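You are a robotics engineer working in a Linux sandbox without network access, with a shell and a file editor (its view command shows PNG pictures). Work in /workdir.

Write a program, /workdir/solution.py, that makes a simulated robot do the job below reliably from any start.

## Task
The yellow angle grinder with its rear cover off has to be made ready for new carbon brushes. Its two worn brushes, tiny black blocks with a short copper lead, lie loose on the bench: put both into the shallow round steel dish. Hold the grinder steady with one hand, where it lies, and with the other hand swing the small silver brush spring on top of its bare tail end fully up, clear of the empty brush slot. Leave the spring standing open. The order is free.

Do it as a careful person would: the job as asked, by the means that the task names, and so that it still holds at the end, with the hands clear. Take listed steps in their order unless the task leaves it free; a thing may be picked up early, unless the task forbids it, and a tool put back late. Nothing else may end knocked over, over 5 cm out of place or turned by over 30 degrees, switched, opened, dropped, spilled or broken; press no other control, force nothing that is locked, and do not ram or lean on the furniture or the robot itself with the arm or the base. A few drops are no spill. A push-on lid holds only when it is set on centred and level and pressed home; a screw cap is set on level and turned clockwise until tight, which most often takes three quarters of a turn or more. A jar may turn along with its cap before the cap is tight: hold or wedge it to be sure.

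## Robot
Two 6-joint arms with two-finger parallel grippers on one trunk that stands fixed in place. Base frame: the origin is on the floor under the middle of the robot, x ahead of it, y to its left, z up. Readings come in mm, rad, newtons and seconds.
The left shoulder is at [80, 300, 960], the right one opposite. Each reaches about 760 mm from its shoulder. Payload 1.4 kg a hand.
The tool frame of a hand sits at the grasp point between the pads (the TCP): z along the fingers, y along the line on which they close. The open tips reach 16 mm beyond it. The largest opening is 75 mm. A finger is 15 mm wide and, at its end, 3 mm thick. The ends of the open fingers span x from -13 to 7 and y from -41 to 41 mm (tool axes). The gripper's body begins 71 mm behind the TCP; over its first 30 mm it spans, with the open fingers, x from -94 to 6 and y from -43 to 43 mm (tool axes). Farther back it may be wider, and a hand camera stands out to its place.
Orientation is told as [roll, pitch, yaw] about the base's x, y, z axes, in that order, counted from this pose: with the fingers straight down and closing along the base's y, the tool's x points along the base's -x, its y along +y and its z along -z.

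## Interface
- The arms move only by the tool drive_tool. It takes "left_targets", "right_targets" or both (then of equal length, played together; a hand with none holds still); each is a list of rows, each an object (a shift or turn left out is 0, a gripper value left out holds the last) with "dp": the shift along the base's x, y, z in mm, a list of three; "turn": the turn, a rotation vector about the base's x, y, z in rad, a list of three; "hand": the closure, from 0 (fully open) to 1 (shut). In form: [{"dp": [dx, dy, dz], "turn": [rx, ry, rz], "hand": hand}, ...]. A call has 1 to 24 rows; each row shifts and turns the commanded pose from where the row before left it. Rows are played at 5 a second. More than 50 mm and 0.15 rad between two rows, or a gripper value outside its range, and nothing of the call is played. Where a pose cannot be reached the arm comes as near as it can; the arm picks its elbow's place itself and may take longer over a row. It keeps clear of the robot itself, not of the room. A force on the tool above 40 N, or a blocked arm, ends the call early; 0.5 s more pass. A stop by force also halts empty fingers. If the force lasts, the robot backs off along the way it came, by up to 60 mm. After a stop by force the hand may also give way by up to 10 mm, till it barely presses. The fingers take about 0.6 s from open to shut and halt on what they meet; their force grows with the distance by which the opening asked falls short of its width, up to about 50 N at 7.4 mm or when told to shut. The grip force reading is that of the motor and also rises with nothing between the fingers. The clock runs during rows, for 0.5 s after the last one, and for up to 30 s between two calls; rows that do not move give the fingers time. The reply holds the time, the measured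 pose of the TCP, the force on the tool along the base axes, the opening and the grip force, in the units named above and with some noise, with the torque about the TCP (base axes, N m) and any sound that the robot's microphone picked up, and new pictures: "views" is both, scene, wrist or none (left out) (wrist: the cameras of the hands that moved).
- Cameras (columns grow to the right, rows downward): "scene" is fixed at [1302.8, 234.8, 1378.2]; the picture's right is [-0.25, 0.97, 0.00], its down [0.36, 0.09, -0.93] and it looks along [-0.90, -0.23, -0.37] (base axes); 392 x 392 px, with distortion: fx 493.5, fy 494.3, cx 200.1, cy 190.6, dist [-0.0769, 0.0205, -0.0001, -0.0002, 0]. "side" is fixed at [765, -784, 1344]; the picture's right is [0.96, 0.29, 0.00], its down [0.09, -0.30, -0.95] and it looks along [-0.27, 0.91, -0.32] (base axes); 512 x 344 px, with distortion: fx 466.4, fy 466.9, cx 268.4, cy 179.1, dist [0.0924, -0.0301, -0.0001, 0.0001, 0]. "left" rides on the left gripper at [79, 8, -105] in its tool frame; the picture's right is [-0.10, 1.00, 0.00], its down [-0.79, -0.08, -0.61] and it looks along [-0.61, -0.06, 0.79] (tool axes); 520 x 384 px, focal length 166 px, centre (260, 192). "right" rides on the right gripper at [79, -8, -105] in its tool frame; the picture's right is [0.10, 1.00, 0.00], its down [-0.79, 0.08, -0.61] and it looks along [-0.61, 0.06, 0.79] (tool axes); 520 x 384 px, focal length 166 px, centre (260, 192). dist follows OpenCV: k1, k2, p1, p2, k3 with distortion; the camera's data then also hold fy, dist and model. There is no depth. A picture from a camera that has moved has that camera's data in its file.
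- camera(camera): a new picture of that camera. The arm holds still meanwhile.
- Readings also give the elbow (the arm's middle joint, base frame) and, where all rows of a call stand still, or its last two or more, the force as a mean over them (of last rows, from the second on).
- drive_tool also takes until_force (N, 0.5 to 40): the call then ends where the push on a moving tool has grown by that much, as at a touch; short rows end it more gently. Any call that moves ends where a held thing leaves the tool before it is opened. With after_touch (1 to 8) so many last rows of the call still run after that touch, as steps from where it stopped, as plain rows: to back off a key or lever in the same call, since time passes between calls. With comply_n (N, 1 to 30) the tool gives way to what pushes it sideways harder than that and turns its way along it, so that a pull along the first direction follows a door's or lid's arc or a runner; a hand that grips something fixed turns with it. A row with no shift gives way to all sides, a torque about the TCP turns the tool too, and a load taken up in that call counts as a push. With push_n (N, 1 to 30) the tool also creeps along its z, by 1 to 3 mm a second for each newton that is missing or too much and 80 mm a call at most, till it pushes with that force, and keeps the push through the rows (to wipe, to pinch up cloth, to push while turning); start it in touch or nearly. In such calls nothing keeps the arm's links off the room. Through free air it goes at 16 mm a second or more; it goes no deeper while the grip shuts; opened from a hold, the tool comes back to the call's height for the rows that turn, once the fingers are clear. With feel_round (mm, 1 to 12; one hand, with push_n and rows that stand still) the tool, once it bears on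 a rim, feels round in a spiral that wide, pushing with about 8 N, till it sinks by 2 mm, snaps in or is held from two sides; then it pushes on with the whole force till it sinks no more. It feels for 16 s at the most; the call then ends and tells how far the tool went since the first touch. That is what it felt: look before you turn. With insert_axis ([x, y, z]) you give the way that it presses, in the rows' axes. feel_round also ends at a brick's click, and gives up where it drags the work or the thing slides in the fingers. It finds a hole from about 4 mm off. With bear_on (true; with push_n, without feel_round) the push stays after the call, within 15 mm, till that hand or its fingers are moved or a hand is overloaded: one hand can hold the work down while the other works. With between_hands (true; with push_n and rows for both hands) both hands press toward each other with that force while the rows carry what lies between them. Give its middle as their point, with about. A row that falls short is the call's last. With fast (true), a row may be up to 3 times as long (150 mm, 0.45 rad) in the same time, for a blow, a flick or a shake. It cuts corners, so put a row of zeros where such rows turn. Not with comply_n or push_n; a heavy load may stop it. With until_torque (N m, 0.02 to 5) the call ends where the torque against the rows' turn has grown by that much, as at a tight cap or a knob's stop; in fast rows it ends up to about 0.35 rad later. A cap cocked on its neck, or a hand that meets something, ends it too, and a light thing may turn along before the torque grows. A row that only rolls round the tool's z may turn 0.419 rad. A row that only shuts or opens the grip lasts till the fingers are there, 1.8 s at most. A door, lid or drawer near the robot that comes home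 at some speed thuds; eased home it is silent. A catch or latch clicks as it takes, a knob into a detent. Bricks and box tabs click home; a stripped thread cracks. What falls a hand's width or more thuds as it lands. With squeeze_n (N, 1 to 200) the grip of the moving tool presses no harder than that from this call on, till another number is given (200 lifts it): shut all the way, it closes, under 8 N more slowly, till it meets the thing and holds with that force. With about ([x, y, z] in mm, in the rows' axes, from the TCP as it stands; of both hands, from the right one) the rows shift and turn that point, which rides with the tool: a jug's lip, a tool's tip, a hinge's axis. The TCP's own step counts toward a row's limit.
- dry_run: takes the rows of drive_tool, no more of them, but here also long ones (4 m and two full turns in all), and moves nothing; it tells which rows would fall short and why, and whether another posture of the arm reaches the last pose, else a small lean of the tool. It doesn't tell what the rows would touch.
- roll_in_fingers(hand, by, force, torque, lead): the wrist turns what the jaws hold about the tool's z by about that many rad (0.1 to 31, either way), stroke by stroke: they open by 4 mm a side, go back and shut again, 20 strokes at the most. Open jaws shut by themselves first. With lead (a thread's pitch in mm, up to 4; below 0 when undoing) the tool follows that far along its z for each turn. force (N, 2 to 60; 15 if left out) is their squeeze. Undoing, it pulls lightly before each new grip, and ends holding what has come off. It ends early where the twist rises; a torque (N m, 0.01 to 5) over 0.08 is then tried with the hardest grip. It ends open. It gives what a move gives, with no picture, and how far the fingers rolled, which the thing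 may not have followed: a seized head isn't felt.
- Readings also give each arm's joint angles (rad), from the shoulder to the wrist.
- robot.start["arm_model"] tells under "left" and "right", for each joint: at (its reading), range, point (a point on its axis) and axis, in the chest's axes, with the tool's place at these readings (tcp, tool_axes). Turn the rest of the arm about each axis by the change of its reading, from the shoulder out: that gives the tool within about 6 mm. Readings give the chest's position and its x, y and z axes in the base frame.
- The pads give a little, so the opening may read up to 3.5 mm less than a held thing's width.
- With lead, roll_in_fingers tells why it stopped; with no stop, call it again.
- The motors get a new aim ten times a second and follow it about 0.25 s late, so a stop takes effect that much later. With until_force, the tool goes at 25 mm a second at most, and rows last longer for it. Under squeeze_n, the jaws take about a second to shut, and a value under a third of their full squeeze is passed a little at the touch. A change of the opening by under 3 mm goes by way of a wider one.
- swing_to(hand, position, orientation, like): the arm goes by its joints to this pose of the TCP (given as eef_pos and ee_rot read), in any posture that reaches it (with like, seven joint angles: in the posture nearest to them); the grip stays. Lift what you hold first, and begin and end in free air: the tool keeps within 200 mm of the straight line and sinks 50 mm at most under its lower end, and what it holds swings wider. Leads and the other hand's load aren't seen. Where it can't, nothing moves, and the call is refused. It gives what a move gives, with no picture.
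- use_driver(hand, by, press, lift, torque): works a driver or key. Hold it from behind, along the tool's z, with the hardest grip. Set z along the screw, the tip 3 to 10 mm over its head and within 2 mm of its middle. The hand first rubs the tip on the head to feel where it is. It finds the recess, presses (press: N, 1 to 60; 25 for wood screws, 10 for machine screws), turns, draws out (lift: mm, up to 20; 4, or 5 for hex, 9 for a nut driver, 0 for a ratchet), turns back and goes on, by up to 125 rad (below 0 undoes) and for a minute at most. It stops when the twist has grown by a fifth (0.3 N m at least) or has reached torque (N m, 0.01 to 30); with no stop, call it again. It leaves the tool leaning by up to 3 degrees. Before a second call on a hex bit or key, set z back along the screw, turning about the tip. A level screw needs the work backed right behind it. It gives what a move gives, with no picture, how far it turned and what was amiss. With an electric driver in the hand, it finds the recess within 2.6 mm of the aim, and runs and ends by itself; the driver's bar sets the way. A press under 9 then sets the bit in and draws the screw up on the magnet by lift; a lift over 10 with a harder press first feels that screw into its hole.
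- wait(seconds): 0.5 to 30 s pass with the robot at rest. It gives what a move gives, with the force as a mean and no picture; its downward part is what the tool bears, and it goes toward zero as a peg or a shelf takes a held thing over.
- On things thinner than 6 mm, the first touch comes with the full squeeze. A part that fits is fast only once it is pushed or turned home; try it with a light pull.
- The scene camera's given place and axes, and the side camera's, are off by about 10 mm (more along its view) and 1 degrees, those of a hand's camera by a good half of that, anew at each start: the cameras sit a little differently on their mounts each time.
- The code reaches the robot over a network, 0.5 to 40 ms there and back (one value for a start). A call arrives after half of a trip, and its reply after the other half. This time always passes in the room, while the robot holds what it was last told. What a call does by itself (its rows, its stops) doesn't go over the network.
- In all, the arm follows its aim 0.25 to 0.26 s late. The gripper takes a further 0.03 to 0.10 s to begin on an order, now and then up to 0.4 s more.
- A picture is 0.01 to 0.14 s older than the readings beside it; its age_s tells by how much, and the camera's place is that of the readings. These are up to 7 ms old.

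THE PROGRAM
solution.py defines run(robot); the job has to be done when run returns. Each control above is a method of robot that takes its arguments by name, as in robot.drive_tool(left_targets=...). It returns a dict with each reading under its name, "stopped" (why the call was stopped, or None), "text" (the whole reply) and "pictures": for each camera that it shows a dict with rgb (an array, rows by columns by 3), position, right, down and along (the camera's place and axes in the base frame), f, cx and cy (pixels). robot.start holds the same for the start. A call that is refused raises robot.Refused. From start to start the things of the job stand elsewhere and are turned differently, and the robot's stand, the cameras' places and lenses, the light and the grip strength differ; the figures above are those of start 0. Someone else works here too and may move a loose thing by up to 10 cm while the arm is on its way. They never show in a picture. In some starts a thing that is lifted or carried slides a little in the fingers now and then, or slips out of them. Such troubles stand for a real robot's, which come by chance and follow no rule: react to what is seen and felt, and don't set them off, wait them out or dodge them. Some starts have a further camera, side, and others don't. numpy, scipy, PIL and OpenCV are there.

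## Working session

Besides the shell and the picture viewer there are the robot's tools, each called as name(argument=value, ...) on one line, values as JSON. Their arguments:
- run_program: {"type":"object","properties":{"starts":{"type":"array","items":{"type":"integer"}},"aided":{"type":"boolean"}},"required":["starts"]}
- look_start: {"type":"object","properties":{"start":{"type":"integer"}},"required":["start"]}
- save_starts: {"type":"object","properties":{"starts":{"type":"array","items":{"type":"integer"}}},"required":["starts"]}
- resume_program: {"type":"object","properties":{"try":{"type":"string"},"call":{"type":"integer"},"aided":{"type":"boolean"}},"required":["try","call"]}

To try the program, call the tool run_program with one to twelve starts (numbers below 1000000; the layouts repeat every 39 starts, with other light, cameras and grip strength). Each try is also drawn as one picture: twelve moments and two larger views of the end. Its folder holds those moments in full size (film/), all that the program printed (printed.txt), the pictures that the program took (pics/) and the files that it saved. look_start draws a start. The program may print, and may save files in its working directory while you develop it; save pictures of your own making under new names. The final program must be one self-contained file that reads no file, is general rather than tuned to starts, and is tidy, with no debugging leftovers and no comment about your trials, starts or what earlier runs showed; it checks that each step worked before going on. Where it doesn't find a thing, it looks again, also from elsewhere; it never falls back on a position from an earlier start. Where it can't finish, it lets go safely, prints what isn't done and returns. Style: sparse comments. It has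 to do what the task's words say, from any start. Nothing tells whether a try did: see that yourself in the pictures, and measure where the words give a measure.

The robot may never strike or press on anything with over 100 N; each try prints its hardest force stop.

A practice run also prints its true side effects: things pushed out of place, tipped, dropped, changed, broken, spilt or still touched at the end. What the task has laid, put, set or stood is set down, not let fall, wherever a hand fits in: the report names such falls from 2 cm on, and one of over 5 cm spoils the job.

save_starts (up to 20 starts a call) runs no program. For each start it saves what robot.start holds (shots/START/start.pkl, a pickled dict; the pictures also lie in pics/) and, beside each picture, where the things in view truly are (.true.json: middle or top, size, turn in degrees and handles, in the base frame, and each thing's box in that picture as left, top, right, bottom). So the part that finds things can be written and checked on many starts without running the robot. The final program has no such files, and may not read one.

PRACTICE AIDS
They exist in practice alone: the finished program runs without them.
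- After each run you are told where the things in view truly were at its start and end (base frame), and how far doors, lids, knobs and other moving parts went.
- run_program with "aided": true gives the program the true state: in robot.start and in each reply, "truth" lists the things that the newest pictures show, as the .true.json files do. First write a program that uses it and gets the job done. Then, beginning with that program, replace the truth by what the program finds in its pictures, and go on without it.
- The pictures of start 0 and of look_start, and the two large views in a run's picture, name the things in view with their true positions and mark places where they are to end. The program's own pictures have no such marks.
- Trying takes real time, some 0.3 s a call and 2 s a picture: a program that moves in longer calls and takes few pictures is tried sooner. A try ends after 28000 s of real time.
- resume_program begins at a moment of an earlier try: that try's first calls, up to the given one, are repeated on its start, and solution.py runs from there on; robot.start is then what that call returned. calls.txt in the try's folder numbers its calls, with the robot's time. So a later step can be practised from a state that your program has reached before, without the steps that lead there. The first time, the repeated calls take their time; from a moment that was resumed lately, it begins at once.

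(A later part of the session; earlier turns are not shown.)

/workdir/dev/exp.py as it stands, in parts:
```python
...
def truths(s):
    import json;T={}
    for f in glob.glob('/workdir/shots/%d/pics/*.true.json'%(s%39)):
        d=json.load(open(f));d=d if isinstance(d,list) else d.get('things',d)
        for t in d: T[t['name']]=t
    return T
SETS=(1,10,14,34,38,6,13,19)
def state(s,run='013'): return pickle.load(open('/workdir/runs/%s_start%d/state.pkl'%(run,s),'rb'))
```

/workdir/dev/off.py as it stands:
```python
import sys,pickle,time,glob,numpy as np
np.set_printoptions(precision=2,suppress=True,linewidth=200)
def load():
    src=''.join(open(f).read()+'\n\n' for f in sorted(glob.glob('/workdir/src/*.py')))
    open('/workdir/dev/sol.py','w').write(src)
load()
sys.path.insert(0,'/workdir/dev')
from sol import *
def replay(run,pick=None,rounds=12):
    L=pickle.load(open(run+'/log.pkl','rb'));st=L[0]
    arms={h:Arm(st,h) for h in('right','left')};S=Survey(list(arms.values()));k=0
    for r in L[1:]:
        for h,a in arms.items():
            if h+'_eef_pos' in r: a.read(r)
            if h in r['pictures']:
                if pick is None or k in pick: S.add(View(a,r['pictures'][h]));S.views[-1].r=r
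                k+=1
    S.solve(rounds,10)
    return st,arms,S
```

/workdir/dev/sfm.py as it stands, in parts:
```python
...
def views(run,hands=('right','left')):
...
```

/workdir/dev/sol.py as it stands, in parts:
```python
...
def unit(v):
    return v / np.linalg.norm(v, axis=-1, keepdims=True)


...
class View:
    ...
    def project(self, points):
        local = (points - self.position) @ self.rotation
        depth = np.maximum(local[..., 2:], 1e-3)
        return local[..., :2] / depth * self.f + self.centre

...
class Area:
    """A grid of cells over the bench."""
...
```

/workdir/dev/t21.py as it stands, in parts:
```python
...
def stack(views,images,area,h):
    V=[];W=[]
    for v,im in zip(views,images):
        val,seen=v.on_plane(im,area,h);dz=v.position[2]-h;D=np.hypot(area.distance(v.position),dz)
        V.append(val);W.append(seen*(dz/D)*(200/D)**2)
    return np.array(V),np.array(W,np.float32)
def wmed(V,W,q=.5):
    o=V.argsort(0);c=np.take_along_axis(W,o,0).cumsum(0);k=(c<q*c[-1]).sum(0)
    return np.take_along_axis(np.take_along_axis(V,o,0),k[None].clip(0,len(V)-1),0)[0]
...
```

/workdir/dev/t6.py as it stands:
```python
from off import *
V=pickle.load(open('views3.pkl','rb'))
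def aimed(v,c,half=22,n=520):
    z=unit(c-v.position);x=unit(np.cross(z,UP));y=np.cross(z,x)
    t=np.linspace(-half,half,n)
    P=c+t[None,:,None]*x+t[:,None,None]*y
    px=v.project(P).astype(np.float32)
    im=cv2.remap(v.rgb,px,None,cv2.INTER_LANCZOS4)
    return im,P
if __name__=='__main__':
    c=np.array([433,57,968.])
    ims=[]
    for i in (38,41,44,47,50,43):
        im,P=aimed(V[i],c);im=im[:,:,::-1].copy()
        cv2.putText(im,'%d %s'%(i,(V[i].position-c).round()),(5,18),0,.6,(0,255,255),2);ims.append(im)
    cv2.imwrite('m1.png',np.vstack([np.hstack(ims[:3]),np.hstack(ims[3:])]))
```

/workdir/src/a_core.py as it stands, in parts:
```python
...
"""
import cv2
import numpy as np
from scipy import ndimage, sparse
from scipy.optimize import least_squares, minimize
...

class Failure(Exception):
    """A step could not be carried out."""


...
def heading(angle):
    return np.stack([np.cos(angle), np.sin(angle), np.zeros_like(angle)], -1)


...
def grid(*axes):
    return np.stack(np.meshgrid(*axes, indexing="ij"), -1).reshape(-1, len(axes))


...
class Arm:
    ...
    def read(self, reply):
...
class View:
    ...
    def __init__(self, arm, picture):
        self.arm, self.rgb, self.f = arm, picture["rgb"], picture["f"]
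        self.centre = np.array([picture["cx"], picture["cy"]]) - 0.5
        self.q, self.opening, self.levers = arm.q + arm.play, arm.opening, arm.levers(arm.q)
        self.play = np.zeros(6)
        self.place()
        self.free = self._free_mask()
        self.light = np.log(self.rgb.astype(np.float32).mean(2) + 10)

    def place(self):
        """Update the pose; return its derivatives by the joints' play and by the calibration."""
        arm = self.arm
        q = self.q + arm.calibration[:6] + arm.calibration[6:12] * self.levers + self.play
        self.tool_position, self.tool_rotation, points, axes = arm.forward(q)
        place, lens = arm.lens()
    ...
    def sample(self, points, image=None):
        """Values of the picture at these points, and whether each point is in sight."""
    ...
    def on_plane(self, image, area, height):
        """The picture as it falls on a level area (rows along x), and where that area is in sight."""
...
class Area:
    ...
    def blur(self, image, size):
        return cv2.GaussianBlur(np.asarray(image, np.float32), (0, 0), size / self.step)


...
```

```bash
cd /workdir/dev && python t6.py; python - <<'E'
from exp import *
T=truths(3)
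for k,t in T.items():
    if 'spring' in k or 'brush' in k or 'dish' in k or 'cord' in k: print(t)
for s in range(39):
    T=truths(s)
    print(s,[(T[n]['centre'][:2],T[n]['yaw'],T[n]['tilt']) if n in T else None for n in('worn carbon brush','used carbon brush')],T.get('steel parts dish',{}).get('centre'),T['angle grinder']['centre'][:2])
E
```

```text
{'name': 'worn carbon brush', 'centre': [578.0, -139.0, 927.0], 'size': [14.0, 6.0, 15.0], 'yaw': 78.0, 'tilt': 0, 'foot_top_z': [920.0, 935.0]}
{'name': 'steel parts dish', 'centre': [573.0, 33.0, 941.0], 'size': [150.0, 146.0, 42.0], 'yaw': -172.0, 'tilt': 0, 'foot_top_z': [920.0, 962.0], 'box': [115, 256, 156, 294]}
{'name': 'used carbon brush', 'centre': [550.0, -126.0, 927.0], 'size': [14.0, 6.0, 16.0], 'yaw': -90.0, 'tilt': 90, 'foot_top_z': [920.0, 934.0], 'box': [85, 264, 97, 271]}
0 [([617.0, -169.0], 168.0, 0), ([650.0, -126.0], -90.0, 90)] [701.0, 9.0, 941.0] [531.0, 132.0]
1 [([660.0, -75.0], 63.0, 0), ([650.0, -126.0], -90.0, 90)] [665.0, 30.0, 941.0] [531.0, 132.0]
2 [([628.0, -69.0], -61.0, 0), ([650.0, -126.0], -90.0, 90)] [677.0, 51.0, 941.0] [531.0, 132.0]
3 [([578.0, -139.0], 78.0, 0), ([550.0, -126.0], -90.0, 90)] [573.0, 33.0, 941.0] [431.0, 132.0]
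4 [([611.0, -174.0], 20.0, 0), ([650.0, -126.0], -90.0, 90)] [665.0, 30.0, 941.0] [531.0, 132.0]
5 [([603.0, -135.0], 107.0, 0), ([650.0, -126.0], -90.0, 90)] [672.0, -3.0, 941.0] [531.0, 132.0]
6 [([657.0, -236.0], -79.0, 0), ([650.0, -176.0], -90.0, 90)] [674.0, -2.0, 941.0] [531.0, 82.0]
7 [([597.0, -132.0], -174.0, 0), ([650.0, -176.0], -90.0, 90)] [676.0, -21.0, 941.0] [531.0, 82.0]
8 [([641.0, -166.0], 20.0, 0), ([650.0, -126.0], -90.0, 90)] [673.0, 35.0, 941.0] [531.0, 132.0]
9 [([651.0, -185.0], 40.0, 0), ([650.0, -226.0], -90.0, 90)] [665.0, -70.0, 941.0] [531.0, 32.0]
10 [([546.0, -50.0], -85.0, 0), ([500.0, -76.0], -90.0, 90)] [534.0, 73.0, 941.0] [381.0, 182.0]
11 [([665.0, -93.0], 14.0, 0), ([650.0, -126.0], -90.0, 90)] [665.0, 30.0, 941.0] [531.0, 132.0]
12 [([530.0, -139.0], 105.0, 23), ([500.0, -76.0], -90.0, 90)] [541.0, 90.0, 941.0] [381.0, 182.0]
13 [([709.0, -41.0], 149.0, 0), ([700.0, -76.0], -90.0, 90)] [715.0, 80.0, 941.0] [581.0, 182.0]
14 [([787.0, -50.0], 13.0, 0), ([700.0, -76.0], -90.0, 90)] [720.0, 68.0, 941.0] [581.0, 182.0]
15 [([709.0, -107.0], 108.0, 0), ([650.0, -126.0], -90.0, 90)] [681.0, 33.0, 941.0] [531.0, 132.0]
16 [([633.0, -162.0], -135.0, 0), ([650.0, -126.0], -90.0, 90)] [678.0, 50.0, 941.0] [531.0, 132.0]
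17 [([609.0, -133.0], 66.0, 0), ([650.0, -126.0], -90.0, 90)] [665.0, 30.0, 941.0] [531.0, 132.0]
18 [([606.0, -124.0], -56.0, 0), ([650.0, -126.0], -90.0, 90)] [678.0, 31.0, 941.0] [531.0, 132.0]
19 [([602.0, -179.0], -84.0, 0), ([650.0, -126.0], -90.0, 90)] [670.0, -12.0, 941.0] [531.0, 132.0]
20 [([642.0, -184.0], 84.0, 0), ([650.0, -126.0], -90.0, 90)] [674.0, 49.0, 941.0] [531.0, 132.0]
21 [([790.0, -69.0], -113.0, 0), ([700.0, -126.0], -90.0, 90)] [715.0, 30.0, 941.0] [581.0, 132.0]
22 [([669.0, -174.0], 31.0, 0), ([650.0, -126.0], -90.0, 90)] [665.0, 54.0, 941.0] [531.0, 132.0]
23 [([623.0, -163.0], -175.0, 0), ([650.0, -126.0], -90.0, 90)] [686.0, 34.0, 941.0] [531.0, 132.0]
24 [([605.0, -171.0], 89.0, 0), ([650.0, -126.0], -90.0, 90)] [668.0, -11.0, 941.0] [531.0, 132.0]
25 [([668.0, -164.0], -122.0, 0), ([650.0, -126.0], -90.0, 90)] [670.0, 61.0, 941.0] [531.0, 132.0]
26 [([649.0, -204.0], 34.0, 0), ([650.0, -226.0], -90.0, 90)] [665.0, -70.0, 941.0] [531.0, 32.0]
27 [([637.0, -198.0], -34.0, 0), ([650.0, -126.0], -90.0, 90)] [673.0, 46.0, 941.0] [531.0, 132.0]
28 [([695.0, -132.0], 126.0, 0), ([650.0, -176.0], -90.0, 90)] [665.0, -20.0, 941.0] [531.0, 82.0]
29 [([727.0, -88.0], -156.0, 0), ([650.0, -126.0], -90.0, 90)] [683.0, 46.0, 941.0] [531.0, 132.0]
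30 [([676.0, -173.0], 45.0, 0), ([650.0, -226.0], -90.0, 90)] [665.0, -70.0, 941.0] [531.0, 32.0]
31 [([598.0, -202.0], -25.0, 0), ([650.0, -126.0], -90.0, 90)] [677.0, 32.0, 941.0] [531.0, 132.0]
32 [([683.0, -195.0], -19.0, 0), ([650.0, -176.0], -90.0, 90)] [665.0, -20.0, 941.0] [531.0, 82.0]
33 [([687.0, -147.0], -93.0, 0), ([650.0, -126.0], -90.0, 90)] [665.0, 30.0, 941.0] [531.0, 132.0]
34 [([723.0, -206.0], -64.0, 0), ([650.0, -226.0], -90.0, 90)] [669.0, -60.0, 941.0] [531.0, 32.0]
35 [([609.0, -118.0], -129.0, 0), ([650.0, -126.0], -90.0, 90)] [678.0, 42.0, 941.0] [531.0, 132.0]
36 [([648.0, -143.0], 155.0, 0), ([650.0, -176.0], -90.0, 90)] [685.0, -11.0, 941.0] [531.0, 82.0]
37 [([632.0, -208.0], -138.0, 0), ([650.0, -126.0], -90.0, 90)] [692.0, 45.0, 941.0] [531.0, 132.0]
38 [([736.0, -42.0], 112.0, 0), ([650.0, -126.0], -90.0, 90)] [675.0, 55.0, 941.0] [531.0, 132.0]
```

View /workdir/dev/m1.png

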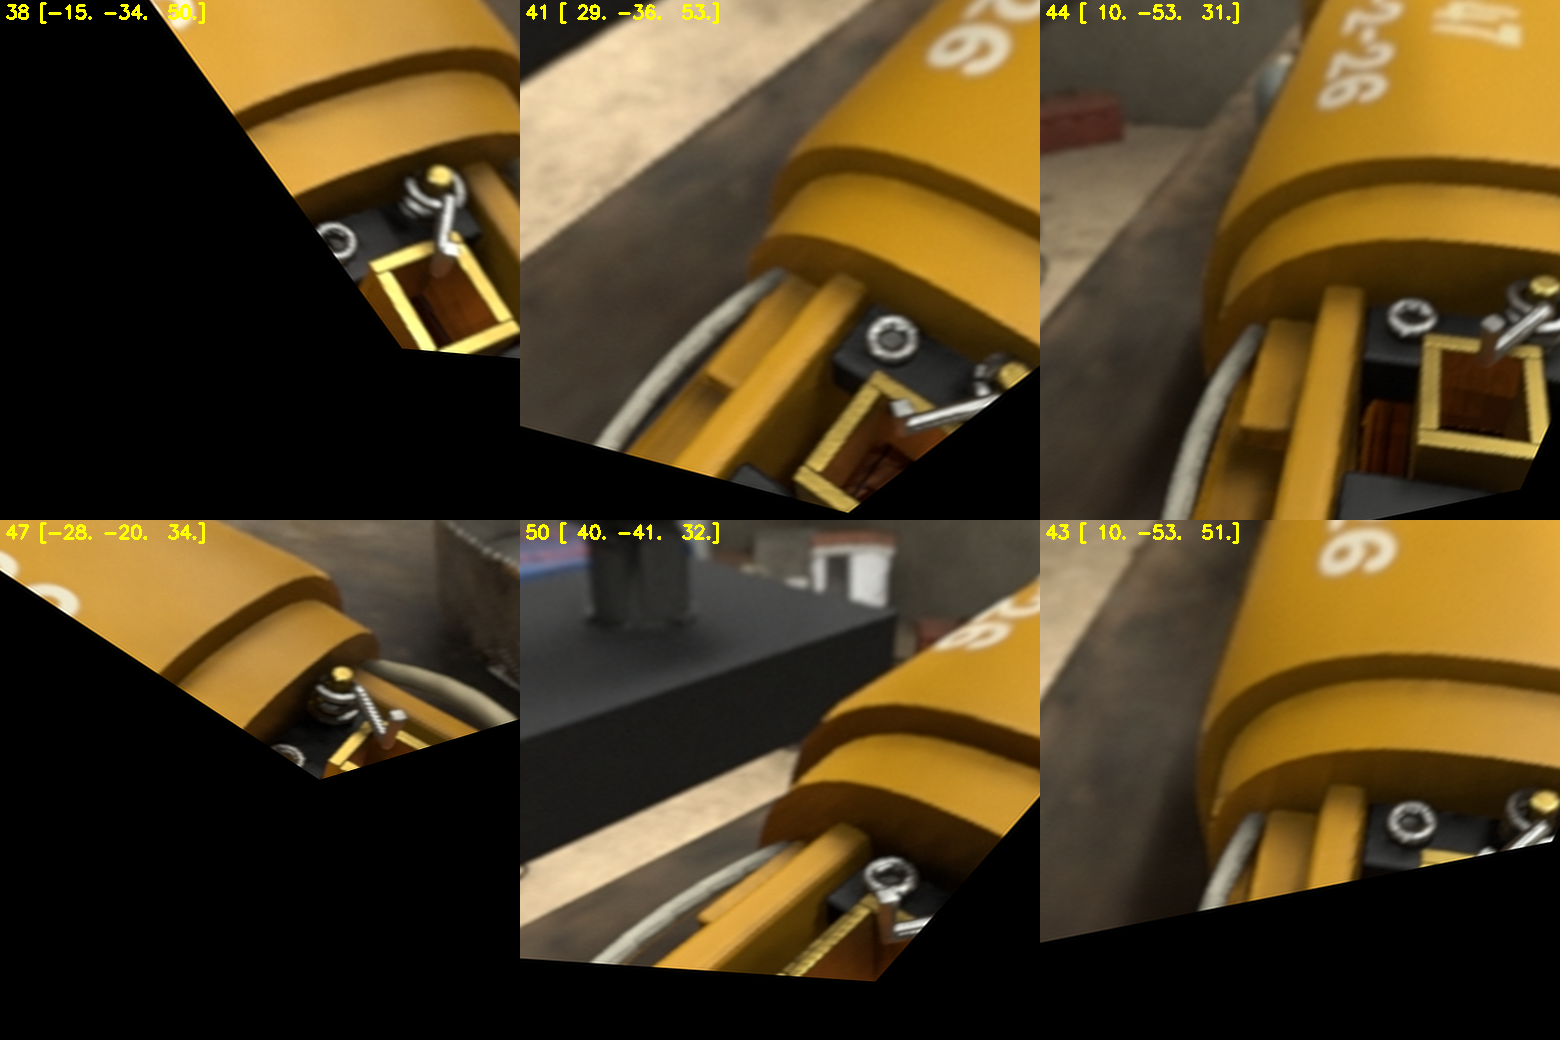

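```bash
cd /workdir/dev && python - <<'E'
from exp import *
for run in ('013_start1','013_start10'):
    L=pickle.load(open('../runs/%s/log.pkl'%run,'rb'))
    seen={}
    for r in L:
        for t in r.get('truth',[]): seen[t['name']]=t
    for k,t in seen.items():
        if 'spring' in k or 'brush' in k or 'cord' in k or 'grinder' in k: print({a:b for a,b in t.items() if a!='box'})
    print(list(seen))
print(L[5]['text'])
print(L[5].keys())
E
cat /workdir/runs/013_start1/calls.txt | tail -5
```

```text
{'name': 'worn carbon brush', 'centre': [660.0, -75.0, 927.0], 'size': [14.0, 6.0, 15.0], 'yaw': 63.0, 'tilt': 0, 'foot_top_z': [920.0, 935.0]}
{'name': 'used carbon brush', 'centre': [650.0, -126.0, 927.0], 'size': [14.0, 6.0, 16.0], 'yaw': -90.0, 'tilt': 90, 'foot_top_z': [920.0, 934.0]}
{'name': 'angle grinder', 'centre': [531.0, 132.0, 959.0], 'size': [76.0, 66.0, 279.0], 'yaw': 0.0, 'tilt': 99, 'foot_top_z': [905.0, 1013.0]}
{'name': 'grinder switch', 'centre': [565.0, 121.0, 963.0], 'handles': [[570.0, 126.0, 964.0]], 'moves': 'slides', 'axis': [-0.01, 0.99, 0.15], 'now': -0.0, 'shut_open': [0.0, 12.0]}
{'name': 'grinder cord', 'centre': [629.0, -381.0, 929.0], 'corners': [[792.0, -578.0, 924.0], [541.0, -3.0, 938.0], [541.0, -3.0, 938.0], [562.0, -590.0, 924.0]], 'top_z': 944.0}
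{'name': 'brush box flap', 'centre': [750.0, 175.0, 936.0], 'moves': 'turns', 'axis': [-0.24, 0.97, 0.0], 'pivot': [765.0, 179.0, 936.0], 'now': -0.0, 'shut_open': [0.0, 130.0]}
{'name': 'carbon brush box', 'centre': [750.0, 175.0, 928.0], 'size': [50.0, 30.0, 15.0], 'yaw': -76.0, 'tilt': 0, 'foot_top_z': [920.0, 935.0]}
{'name': 'grinder plug', 'centre': [740.0, -159.0, 933.0], 'size': [37.0, 27.0, 63.0], 'yaw': -70.0, 'tilt': 93, 'foot_top_z': [916.0, 951.0]}
{'name': 'upper brush spring', 'centre': [533.0, 59.0, 973.0], 'handles': [[532.0, 57.0, 974.0]], 'moves': 'turns', 'axis': [0.01, -0.15, 0.99], 'pivot': [537.0, 66.0, 973.0], 'now': 0.0, 'shut_open': [0.0, 80.0]}
['worn carbon brush', 'steel parts dish', 'used carbon brush', 'angle grinder', 'solder spool', 'rear cover', 'worn grinding disc', 'disc guard', 'spindle lock button', 'cross-head screwdriver', 'tape lock slider', 'grinder switch', 'grinder cord', 'tape measure', 'side handle', 'soldering gun', 'blue lead', 'spare switch', 'guard clamp lever', 'tape hook', 'brush box flap', 'carbon brush box', 'grinder plug', 'pin spanner', 'spare switch rocker', 'upper brush spring', 'combination pliers handle', 'combination pliers', 'insulating tape']
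{'name': 'worn carbon brush', 'centre': [546.0, -50.0, 927.0], 'size': [14.0, 6.0, 15.0], 'yaw': -85.0, 'tilt': 0, 'foot_top_z': [920.0, 935.0]}
{'name': 'used carbon brush', 'centre': [500.0, -76.0, 927.0], 'size': [14.0, 6.0, 16.0], 'yaw': -90.0, 'tilt': 90, 'foot_top_z': [920.0, 934.0]}
{'name': 'angle grinder', 'centre': [381.0, 182.0, 959.0], 'size': [76.0, 66.0, 279.0], 'yaw': 0.0, 'tilt': 99, 'foot_top_z': [905.0, 1013.0]}
{'name': 'grinder switch', 'centre': [415.0, 171.0, 963.0], 'handles': [[420.0, 176.0, 964.0]], 'moves': 'slides', 'axis': [-0.01, 0.99, 0.15], 'now': -0.0, 'shut_open': [0.0, 12.0]}
{'name': 'grinder cord', 'centre': [479.0, -331.0, 929.0], 'corners': [[642.0, -528.0, 924.0], [391.0, 47.0, 938.0], [391.0, 47.0, 938.0], [412.0, -540.0, 924.0]], 'top_z': 944.0}
{'name': 'brush box flap', 'centre': [600.0, 225.0, 936.0], 'moves': 'turns', 'axis': [-0.24, 0.97, 0.0], 'pivot': [615.0, 229.0, 936.0], 'now': -0.0, 'shut_open': [0.0, 130.0]}
{'name': 'carbon brush box', 'centre': [600.0, 225.0, 928.0], 'size': [50.0, 30.0, 15.0], 'yaw': -76.0, 'tilt': 0, 'foot_top_z': [920.0, 935.0]}
{'name': 'upper brush spring', 'centre': [383.0, 109.0, 973.0], 'handles': [[382.0, 107.0, 974.0]], 'moves': 'turns', 'axis': [0.01, -0.15, 0.99], 'pivot': [387.0, 116.0, 973.0], 'now': 0.0, 'shut_open': [0.0, 80.0]}
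{'name': 'grinder plug', 'centre': [590.0, -109.0, 933.0], 'size': [37.0, 27.0, 63.0], 'yaw': -70.0, 'tilt': 93, 'foot_top_z': [916.0, 951.0]}
{'name': 'wire brush', 'centre': [800.0, -250.0, 940.0], 'size': [266.0, 30.0, 40.0], 'yaw': -88.0, 'tilt': 0, 'foot_top_z': [920.0, 960.0], 'handles': [[797.0, -174.0, 953.0]]}
['worn carbon brush', 'steel parts dish', 'used carbon brush', 'angle grinder', 'spindle lock button', 'guard clamp lever', 'worn grinding disc', 'disc guard', 'solder spool', 'grinder switch', 'tape measure', 'blue lead', 'spare switch', 'rear cover', 'steel rod', 'grinder cord', 'brush box flap', 'carbon brush box', 'upper brush spring', 'flat screwdriver', 'pin spanner', 'grinder plug', 'cross-head screwdriver', 'new grinding disc', 'solder offcut', 'tape lock slider', 'tape hook', 'combination pliers', 'combination pliers handle', 'insulating tape', 'wire brush']
time_s: 10.6
left_eef_pos: [526.7, 252.1, 1101.5]
left_ee_rot: [0.572, -0.204, -1.955]
left_force: [-6.6, -0.4, -4.8]
left_mean force: [-6.98, -0.16, -5.25]
left_moment: [0.01, -0.06, 0.05]
left_gripper_width: 74.8
left_finger_force: 0.1
left_joint angles: [0.073, 0.36, 0.0, 1.025, 1.244, 1.236, -1.733]
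left_elbow: [172.5, 290.8, 1207.6]
right_eef_pos: [265.8, -463.6, 1119.2]
right_ee_rot: [0.007, -0.79, -0.012]
right_force: [1.5, -1.1, 1.8]
right_mean force: [1.36, -1.07, 2.17]
right_moment: [0.05, 0.08, -0.07]
right_gripper_width: 74.6
right_finger_force: 0.0
right_joint angles: [-0.944, -0.3, 0.0, 1.62, 1.286, 0.958, -0.763]
right_elbow: [26.7, -254.4, 1210.3]
left joints allow a turn about the tool's z of: [0.175, -0.873]
chest position: [-0.0, 0.1, 960.0]
chest axes: [[1.0, 0.0, 0.0], [0.0, 1.0, 0.0], [0.0, 0.0, 1.0]]
dict_keys(['stopped', 'text', 'time_s', 'left_eef_pos', 'left_ee_rot', 'left_force', 'left_mean force', 'left_moment', 'left_gripper_width', 'left_finger_force', 'left_joint angles', 'left_elbow', 'right_eef_pos', 'right_ee_rot', 'right_force', 'right_mean force', 'right_moment', 'right_gripper_width', 'right_finger_force', 'right_joint angles', 'right_elbow', "left joints allow a turn about the tool's z of", 'chest position', 'chest axes', 'truth', 'pictures'])
32 48.3 s camera
33 50.8 s drive_tool
34 50.8 s camera
35 54.3 s drive_tool
36 54.4 s camera
```

```bash
cd /workdir/dev && cat > t23.py <<'E'
from t21 import *
out=[];out2=[]
for s in SETS:
    g=state(s);T=truths(s);D=T['steel parts dish']['centre'];G=T['angle grinder']['centre']
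    W=[v for v in g.survey.views if v.arm is g.right]
    A=Area((D[0]-120,D[1]-120),(D[0]+120,D[1]+120),.65)
    V,w=stack(W,[v.rgb for v in W],A,g.bench+41);m=(V*w[...,None]).sum(0)/(w.sum(0)[...,None]+1e-6)
    out.append(((m/255)**.7*255).clip(0,255)[::-1,::-1,::-1])
    A=Area((G[0]-100,G[1]-500),(G[0]+100,G[1]+300),1.1)
    ys=[]
    for v in W:
        c=v.rgb.astype(np.float32);ys.append(((c[...,0]+c[...,1])/2-c[...,2])/(c[...,0]+20))
    V,w=stack(W,ys,A,g.bench+45);m=wmed(V,w,.25)
    out2.append((m*300).clip(0,255)[::-1,::-1])
cv2.imwrite('m1.png',np.vstack([np.hstack(out[:4]),np.hstack(out[4:])]).astype(np.uint8))
cv2.imwrite('m2.png',np.hstack([np.vstack(out2[:4]),np.vstack(out2[4:])]).astype(np.uint8))
E
python t23.py
```

```text
(no output)
```

View /workdir/dev/m1.png

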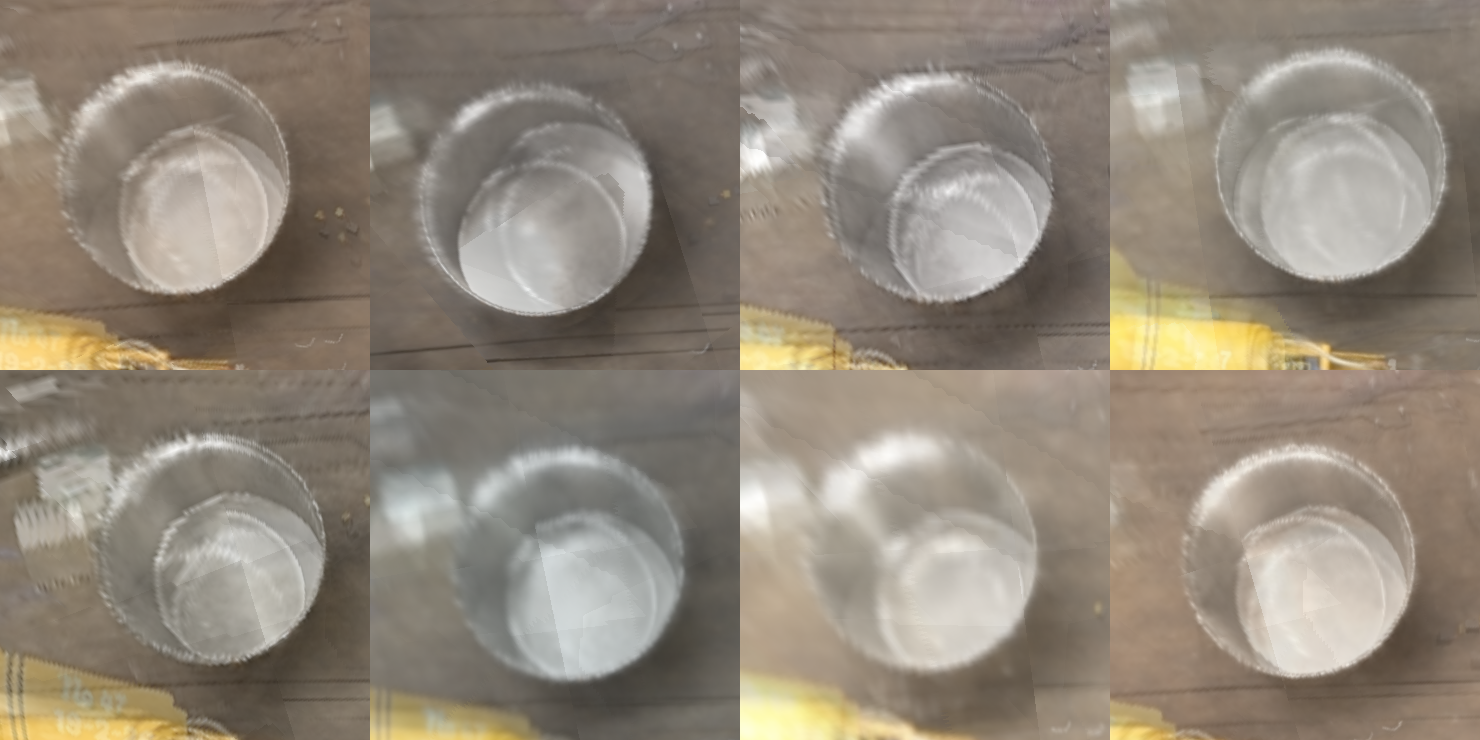

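View /workdir/dev/m2.png

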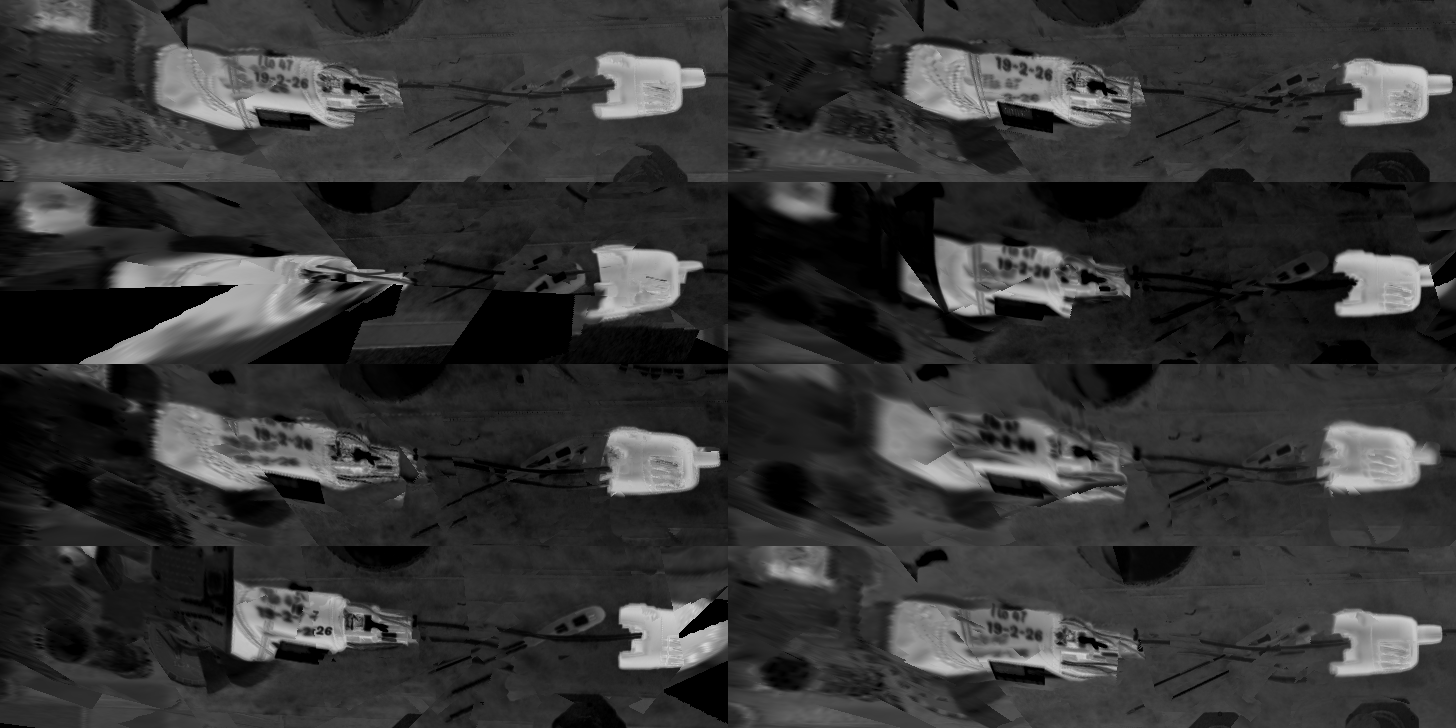

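```bash
cd /workdir && cat > src/c_find.py <<'E'
# ------------------------------------------------------------ finding things

def climb(score, best, steps, rounds=8, tries=150):
    """Maximise a score, which takes many guesses at once, by ever smaller random steps."""
    rng = np.random.default_rng(0)
    for k in range(rounds):
        guesses = np.vstack([best, best + rng.normal(size=(tries, len(best))) * steps * 0.65 ** k])
        scores = score(guesses)
        best = guesses[scores.argmax()]
    return best, scores.max()


def peaks(image, area, spacing, count):
    """The cells of the highest local maxima."""
    cells = np.argwhere(image == ndimage.maximum_filter(image, int(spacing / area.step) | 1))
    return [tuple(c) for c in cells[np.argsort(-image[tuple(cells.T)])[:count]]]


def blend(views, image, area, height, prior=0.1, treat=lambda plane: plane):
    """The mean of the views' images on a level plane; near and steep views count most."""
    total, weights = 0, prior
    for view in views:
        plane, seen = view.on_plane(image(view), area, height)
        drop = max(view.position[2] - height, 1)
        distance = np.hypot(area.distance(view.position), drop)
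        weight = cv2.erode(seen.astype(np.uint8), np.ones((5, 5))) * drop / distance * (200 / distance) ** 2
        total, weights = total + treat(plane) * weight, weights + weight
    return total / weights


def find_dish(views, area, bench):
    """The middle of the dish's rim, and the share of the rim that shows as an edge."""
    def edges(plane):
        across, along = np.gradient(area.blur(plane, 1.5), area.step)
        slope = across + 1j * along
        return slope ** 2 / (area.blur(np.abs(slope) ** 2, 3) + 1e-4)

    reach = (DISH_RADIUS + 6) // area.step * area.step
    offset = Area([-reach] * 2, [reach] * 2, area.step).xy @ [1, 1j]
    ring = np.exp(-(np.abs(offset) - DISH_RADIUS) ** 2 / 8)
    ring = ring * np.exp(-2j * np.angle(offset)) / ring.sum()
    best = (None, 0)
    for height in bench + DISH_HEIGHT + np.arange(-4, 5, 2):
        score = signal.fftconvolve(blend(views, lambda v: v.light, area, height, treat=edges), ring, "same").real
        if score.max() > best[1]:
            best = np.r_[area.xy.reshape(-1, 2)[score.argmax()], height], score.max()
    return best


def grinder_axes(yaw):
    return Rotation.from_euler("ZX", np.stack([yaw, np.full_like(yaw, GRINDER_TILT)], -1)).as_matrix()


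def on_grinder(pose, points):
    """Points of the grinder's own frame in the room, for one or many poses (x, y, z, yaw)."""
    return np.asarray(points) @ np.swapaxes(grinder_axes(pose[..., 3]), -1, -2) + pose[..., None, :3]


def round_body(y, radius, angle):
    return np.c_[radius * np.sin(angle), y, radius * np.cos(angle)] + GRINDER_AXIS


def body_score(views, poses, gap):
    """How well yellow ends where the outline of the grinder's body would."""
    y, angle = grid(np.arange(15.0, 140, 17), np.radians(np.arange(-105, 106, 30))).T
    radius, arc = np.interp(y, *BODY_PROFILE), np.radians(np.arange(-60, 61, 15))
    inside = np.vstack([round_body(y, radius - gap, angle), round_body(BODY_END - gap + 0 * arc, 37, arc)])
    outside = np.vstack([round_body(y, radius + gap, angle), round_body(BODY_END + gap + 0 * arc, 37, arc)])
    points, total, weights = on_grinder(poses, np.stack([inside, outside]).reshape(-1, 3)), 0, 1.0
    for view in views:
        yellow, seen = (a.reshape(len(poses), 2, -1) for a in view.sample(points, view.yellow))
        weight = seen.all(1) * 200 / np.linalg.norm(points[:, :len(inside)] - view.position, axis=-1)
        total, weights = total + weight * (yellow[:, 0] - yellow[:, 1]), weights + weight
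    return (total / weights).mean(1)


def find_grinder(views, area, bench):
    """The pose of the grinder by its yellow body, and how well it fits."""
    yellow = area.blur(blend(views, lambda v: v.yellow, area, bench + 55), 15)
    fits = []
    for cell in peaks(yellow, area, 80, 4):
        along, yaw = grid([45, 75, 105], np.arange(-np.pi, np.pi, 0.2)).T
        guesses = np.c_[np.r_[area.xy[cell], bench + POST_HEIGHT] - along[:, None] * heading(yaw + np.pi / 2), yaw]
        for guess in guesses[np.argsort(-body_score(views, guesses, 14))[:4]]:
            fits.append(climb(lambda poses: body_score(views, poses, 10), guess, [12, 12, 0, 0.12], 4, 60))
    pose = max(fits, key=lambda fit: fit[1])[0]
    return climb(lambda poses: body_score(views, poses, 4), pose, [4, 4, 2, 0.04])
E
python - <<'E'
p='/workdir/src/a_core.py';s=open(p).read()
s=s.replace("from scipy import ndimage, sparse","from scipy import ndimage, signal, sparse")
s=s.replace("""

class Failure""","""
DISH_RADIUS, DISH_HEIGHT = 74.0, 41.0

# The grinder's frame: the origin is the top of the spring's post, y runs toward the gear head.
GRINDER_TILT, POST_HEIGHT = np.radians(8.6), 53.0
GRINDER_AXIS = np.array([-5.0, 0.0, -25.5])
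BODY_PROFILE, BODY_END = ([103, 120], [33, 40]), 142.0


class Failure""")
s=s.replace("""        self.light = np.log(self.rgb.astype(np.float32).mean(2) + 10)
""","""        self.light = np.log(self.rgb.astype(np.float32).mean(2) + 10)

    @property
    def yellow(self):
        red, green, blue = cv2.split(self.rgb.astype(np.float32))
        return np.clip((np.minimum(red, 1.4 * green) - blue) / (red + 25) * 4 - 1.2, 0, 1)
""")
s=s.replace("    @property\n    def yellow","    @functools.cached_property\n    def yellow").replace('import cv2\n','import functools\n\nimport cv2\n',1)
open(p,'w').write(s)
E
cd dev; cat > t24.py <<'E'
from exp import *
for s in SETS:
    g=state(s);T=truths(s);D=T['steel parts dish']['centre'];G=np.array(T['angle grinder']['centre'])+[6,-66,14]
    A=Area((250,-560),(920,560),2)
    for nm,W in(('R',[v for v in g.survey.views if v.arm is g.right]),('L',[v for v in g.survey.views if v.arm is g.left]),('B',g.survey.views)):
        t=time.time();d,sc=find_dish(W,A,g.bench);t1=time.time()-t
        p,sg=find_grinder(W,Area((250,-560),(920,560),5),g.bench)
        print(s,nm,'dish',d-[D[0],D[1],g.bench],'%.2f'%sc,'grinder',p[:3]-[G[0],G[1],g.bench],'%.1f %.2f'%(np.degrees(p[3]),sg),'%.1f %.1f'%(t1,time.time()-t-t1))
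E
python t24.py
```

```text
1 R dish [ 3.  6. 41.] 0.63 grinder [ 15.25 231.88  53.11] 165.1 0.18 0.8 0.7
1 L dish [ 1.  8. 43.] 0.72 grinder [ 7.71 -9.54 57.77] 3.7 0.33 0.6 0.5
1 B dish [ 3.  6. 41.] 0.74 grinder [  5.4  -10.16  58.16] 2.3 0.34 1.1 1.1
10 R dish [-14.   9.  45.] 0.74 grinder [ -12.25 -437.8    45.01] -1.9 0.21 0.7 0.7
10 L dish [-14.  13.  45.] 0.86 grinder [-12.39  -6.93  56.64] 1.5 0.28 0.5 0.5
10 B dish [-12.  11.  43.] 0.82 grinder [-12.21  -6.92  56.42] 1.6 0.30 1.0 1.4
14 R dish [-2. -8. 41.] 0.56 grinder [  10.12 -289.92   50.85] 157.5 0.18 0.7 1.0
14 L dish [-2. -8. 41.] 0.69 grinder [  3.02 -24.96  52.42] 0.7 0.26 0.6 0.5
14 B dish [-2. -8. 41.] 0.69 grinder [  3.02 -25.18  52.87] 1.3 0.27 1.1 1.2
34 R dish [ 13. -24.  41.] 0.69 grinder [ 13.65 -35.52  57.48] -2.0 0.29 0.7 0.8
34 L dish [ 13. -22.  41.] 0.62 grinder [ 18.7  -33.85  56.08] 0.4 0.32 0.5 0.5
34 B dish [ 13. -24.  41.] 0.71 grinder [ 16.24 -34.04  56.75] -0.7 0.34 1.1 1.1
38 R dish [  3. -17.  41.] 0.59 grinder [  5.26 -27.29  57.11] 0.3 0.25 0.7 0.7
38 L dish [  1. -15.  43.] 0.73 grinder [  7.31 -28.21  56.88] 0.3 0.32 0.5 0.5
38 B dish [  3. -17.  41.] 0.71 grinder [  6.82 -28.56  58.28] 1.4 0.33 1.0 1.1
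6 R dish [ -8. -10.  43.] 0.59 grinder [ -18.92 -449.58   44.92] -2.4 0.21 0.7 0.7
6 L dish [-8. -8. 41.] 0.66 grinder [ -3.37 -24.38  57.69] 1.5 0.35 0.5 0.5
6 B dish [-8. -8. 41.] 0.66 grinder [ -4.2  -24.38  58.22] 1.3 0.35 1.0 1.1
13 R dish [-1.  0. 41.] 0.44 grinder [  15.69 -277.74   50.31] 158.0 0.18 0.7 0.7
13 L dish [ 1.  2. 41.] 0.64 grinder [  5.31 -16.83  53.14] 2.1 0.25 0.5 0.6
13 B dish [ 1.  0. 41.] 0.58 grinder [   0.82 -415.51   51.15] 5.2 0.19 1.0 1.1
19 R dish [-6. -4. 43.] 0.68 grinder [   5.65 -445.75   44.29] 6.2 0.19 0.7 0.7
19 L dish [-6. -2. 43.] 0.67 grinder [ -2.83 -17.9   58.35] 2.0 0.31 0.5 0.5
19 B dish [-6. -2. 41.] 0.72 grinder [ -2.92 -17.9   58.44] 1.9 0.31 1.1 1.1
```

```bash
cd /workdir/dev; cat > t25.py <<'E'
from t21 import *
g=state(1);T=truths(1);G=np.array(T['angle grinder']['centre'])+[6,-66,14]+[3,6,0]
pose=np.r_[G,0.01]
def crop(v,c,half=150,n=700):
    z=unit(c-v.position);x=unit(np.cross(z,UP));y=np.cross(z,x);t=np.linspace(-half,half,n)
    P=c+t[None,:,None]*x+t[:,None,None]*y
    im=cv2.remap(v.rgb,v.project(P).astype(np.float32),None,cv2.INTER_CUBIC)[:,:,::-1].copy()
    def pr(Q):
        d=Q-v.position;d=d/(d@z)[:,None]*np.linalg.norm(c-v.position);return (np.c_[d@x,d@y]+half)/(2*half)*n
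    return im,pr
if __name__=='__main__':
  ims=[]
  for i in (1,3,4,11):
    v=g.survey.views[i];im,pr=crop(v,on_grinder(pose,[[-5,80,-20]])[0])
    for y,r in((10,33),(60,33),(100,33),(120,40),(140,40),(160,30),(185,30),(210,30)):
        a=np.linspace(-1.7,1.7,15);
        for p in pr(on_grinder(pose,round_body(y+0*a,r,a))): cv2.circle(im,tuple(p.astype(int)),1,(255,0,255),-1)
    ims.append(im)
  cv2.imwrite('m1.png',np.vstack([np.hstack(ims[:2]),np.hstack(ims[2:])]))
E
python t25.py
```

```text
(no output)
```

View /workdir/dev/m1.png

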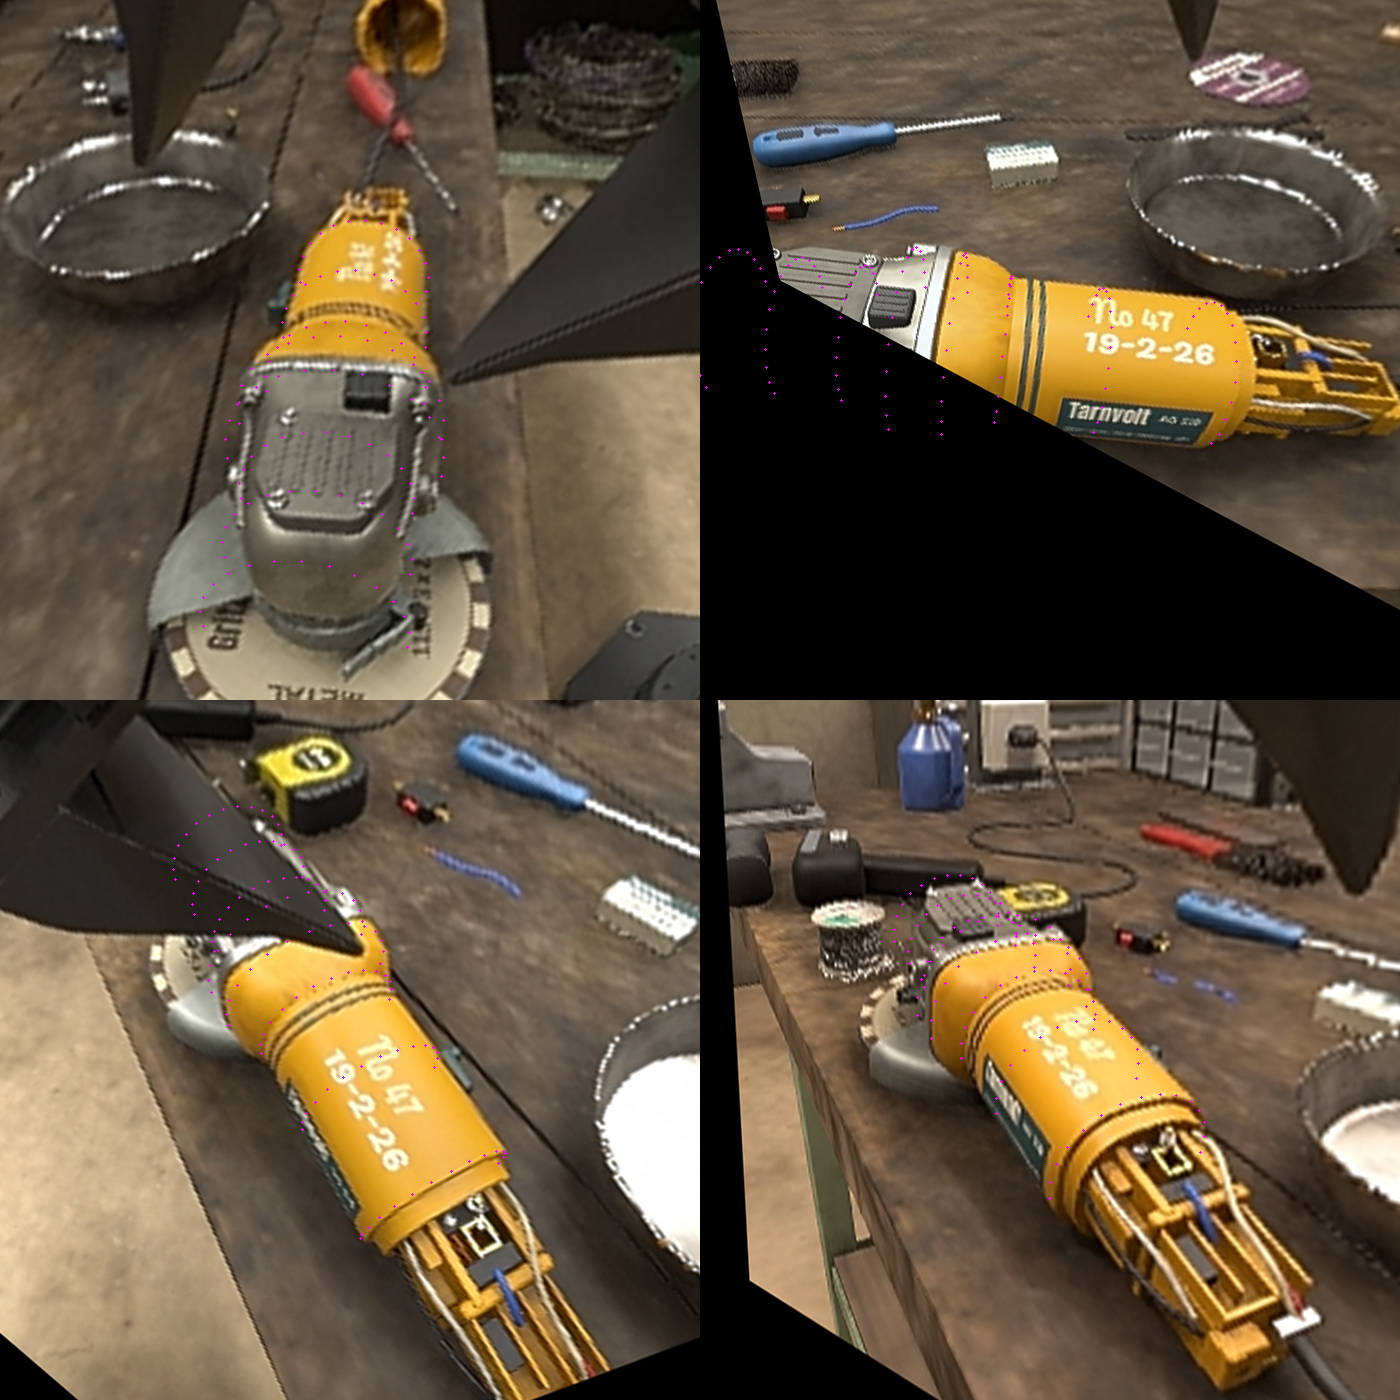

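```bash
cd /workdir && python - <<'E'
p='/workdir/src/a_core.py';s=open(p).read()
s=s.replace("BODY_PROFILE, BODY_END = ([103, 120], [33, 40]), 142.0","BODY_PROFILE, BODY_END = ([-70, 0, 8, 98, 112], [20, 26, 33, 33, 39]), 123.0")
open(p,'w').write(s)
p='/workdir/src/c_find.py';s=open(p).read()
s=s.replace("np.arange(15.0, 140, 17)","np.arange(-55.0, 120, 17)")
s=s.replace("weight * (yellow[:, 0] - yellow[:, 1])","weight * (yellow[:, 0] - 0.8 * yellow[:, 1])")
s=s.replace("grid([45, 75, 105]","grid([20, 50, 80, 110]")
open(p,'w').write(s)
E
cd dev; python t24.py
```

```text
1 R dish [ 3.  6. 41.] 0.63 grinder [ 3.63 -6.02 57.59] 1.7 0.29 0.8 0.9
1 L dish [ 1.  8. 43.] 0.72 grinder [ 3.54  5.22 59.  ] 1.0 0.36 0.5 0.7
1 B dish [ 3.  6. 41.] 0.74 grinder [ 3.93  5.28 59.96] 1.5 0.37 1.1 1.4
10 R dish [-14.   9.  45.] 0.74 grinder [  -0.69 -416.56   52.37] 4.6 0.20 0.7 1.0
10 L dish [-14.  13.  45.] 0.86 grinder [-11.18   9.06  60.22] 2.8 0.32 0.5 0.6
10 B dish [-12.  11.  43.] 0.82 grinder [-11.51   6.95  60.19] 2.4 0.35 1.1 1.5
14 R dish [-2. -8. 41.] 0.56 grinder [  -1.87 -303.75   53.45] 164.2 0.21 0.7 0.9
14 L dish [-2. -8. 41.] 0.69 grinder [  0.48 -13.61  51.54] -1.4 0.29 0.7 0.7
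14 B dish [-2. -8. 41.] 0.69 grinder [ 1.88 -6.95 57.11] 1.4 0.31 1.1 1.5
34 R dish [ 13. -24.  41.] 0.69 grinder [ 15.04 -28.52  56.3 ] -1.9 0.32 0.7 0.9
34 L dish [ 13. -22.  41.] 0.62 grinder [ 11.65 -17.62  56.74] -4.5 0.31 0.5 0.7
34 B dish [ 13. -24.  41.] 0.71 grinder [ 17.07 -14.51  60.31] -0.1 0.37 1.2 1.6
38 R dish [  3. -17.  41.] 0.59 grinder [  3.   -24.55  56.07] -1.0 0.28 0.8 1.0
38 L dish [  1. -15.  43.] 0.73 grinder [  6.54 -12.11  60.28] 0.9 0.36 0.5 0.7
38 B dish [  3. -17.  41.] 0.71 grinder [  4.61 -22.4   55.  ] -1.7 0.34 1.1 1.5
6 R dish [ -8. -10.  43.] 0.59 grinder [-3.84 -4.07 61.67] 1.5 0.29 0.8 1.0
6 L dish [-8. -8. 41.] 0.66 grinder [-6.16 -6.73 59.31] -0.2 0.37 0.5 0.6
6 B dish [-8. -8. 41.] 0.66 grinder [-4.19 -2.32 60.33] 1.1 0.37 1.1 1.5
13 R dish [-1.  0. 41.] 0.44 grinder [   6.85 -293.83   54.21] 159.4 0.21 0.7 0.9
13 L dish [ 1.  2. 41.] 0.64 grinder [ 1.   -5.58 54.85] -0.7 0.29 0.5 0.6
13 B dish [ 1.  0. 41.] 0.58 grinder [ 4.56 -8.65 56.3 ] 2.4 0.28 1.1 1.5
19 R dish [-6. -4. 43.] 0.68 grinder [-10.03 189.16  51.37] -187.3 0.20 0.7 0.9
19 L dish [-6. -2. 43.] 0.67 grinder [ -4.41 -10.16  54.41] -0.7 0.34 0.5 0.6
19 B dish [-6. -2. 41.] 0.72 grinder [ -4.43 -10.05  54.85] -0.6 0.34 1.1 1.4
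```

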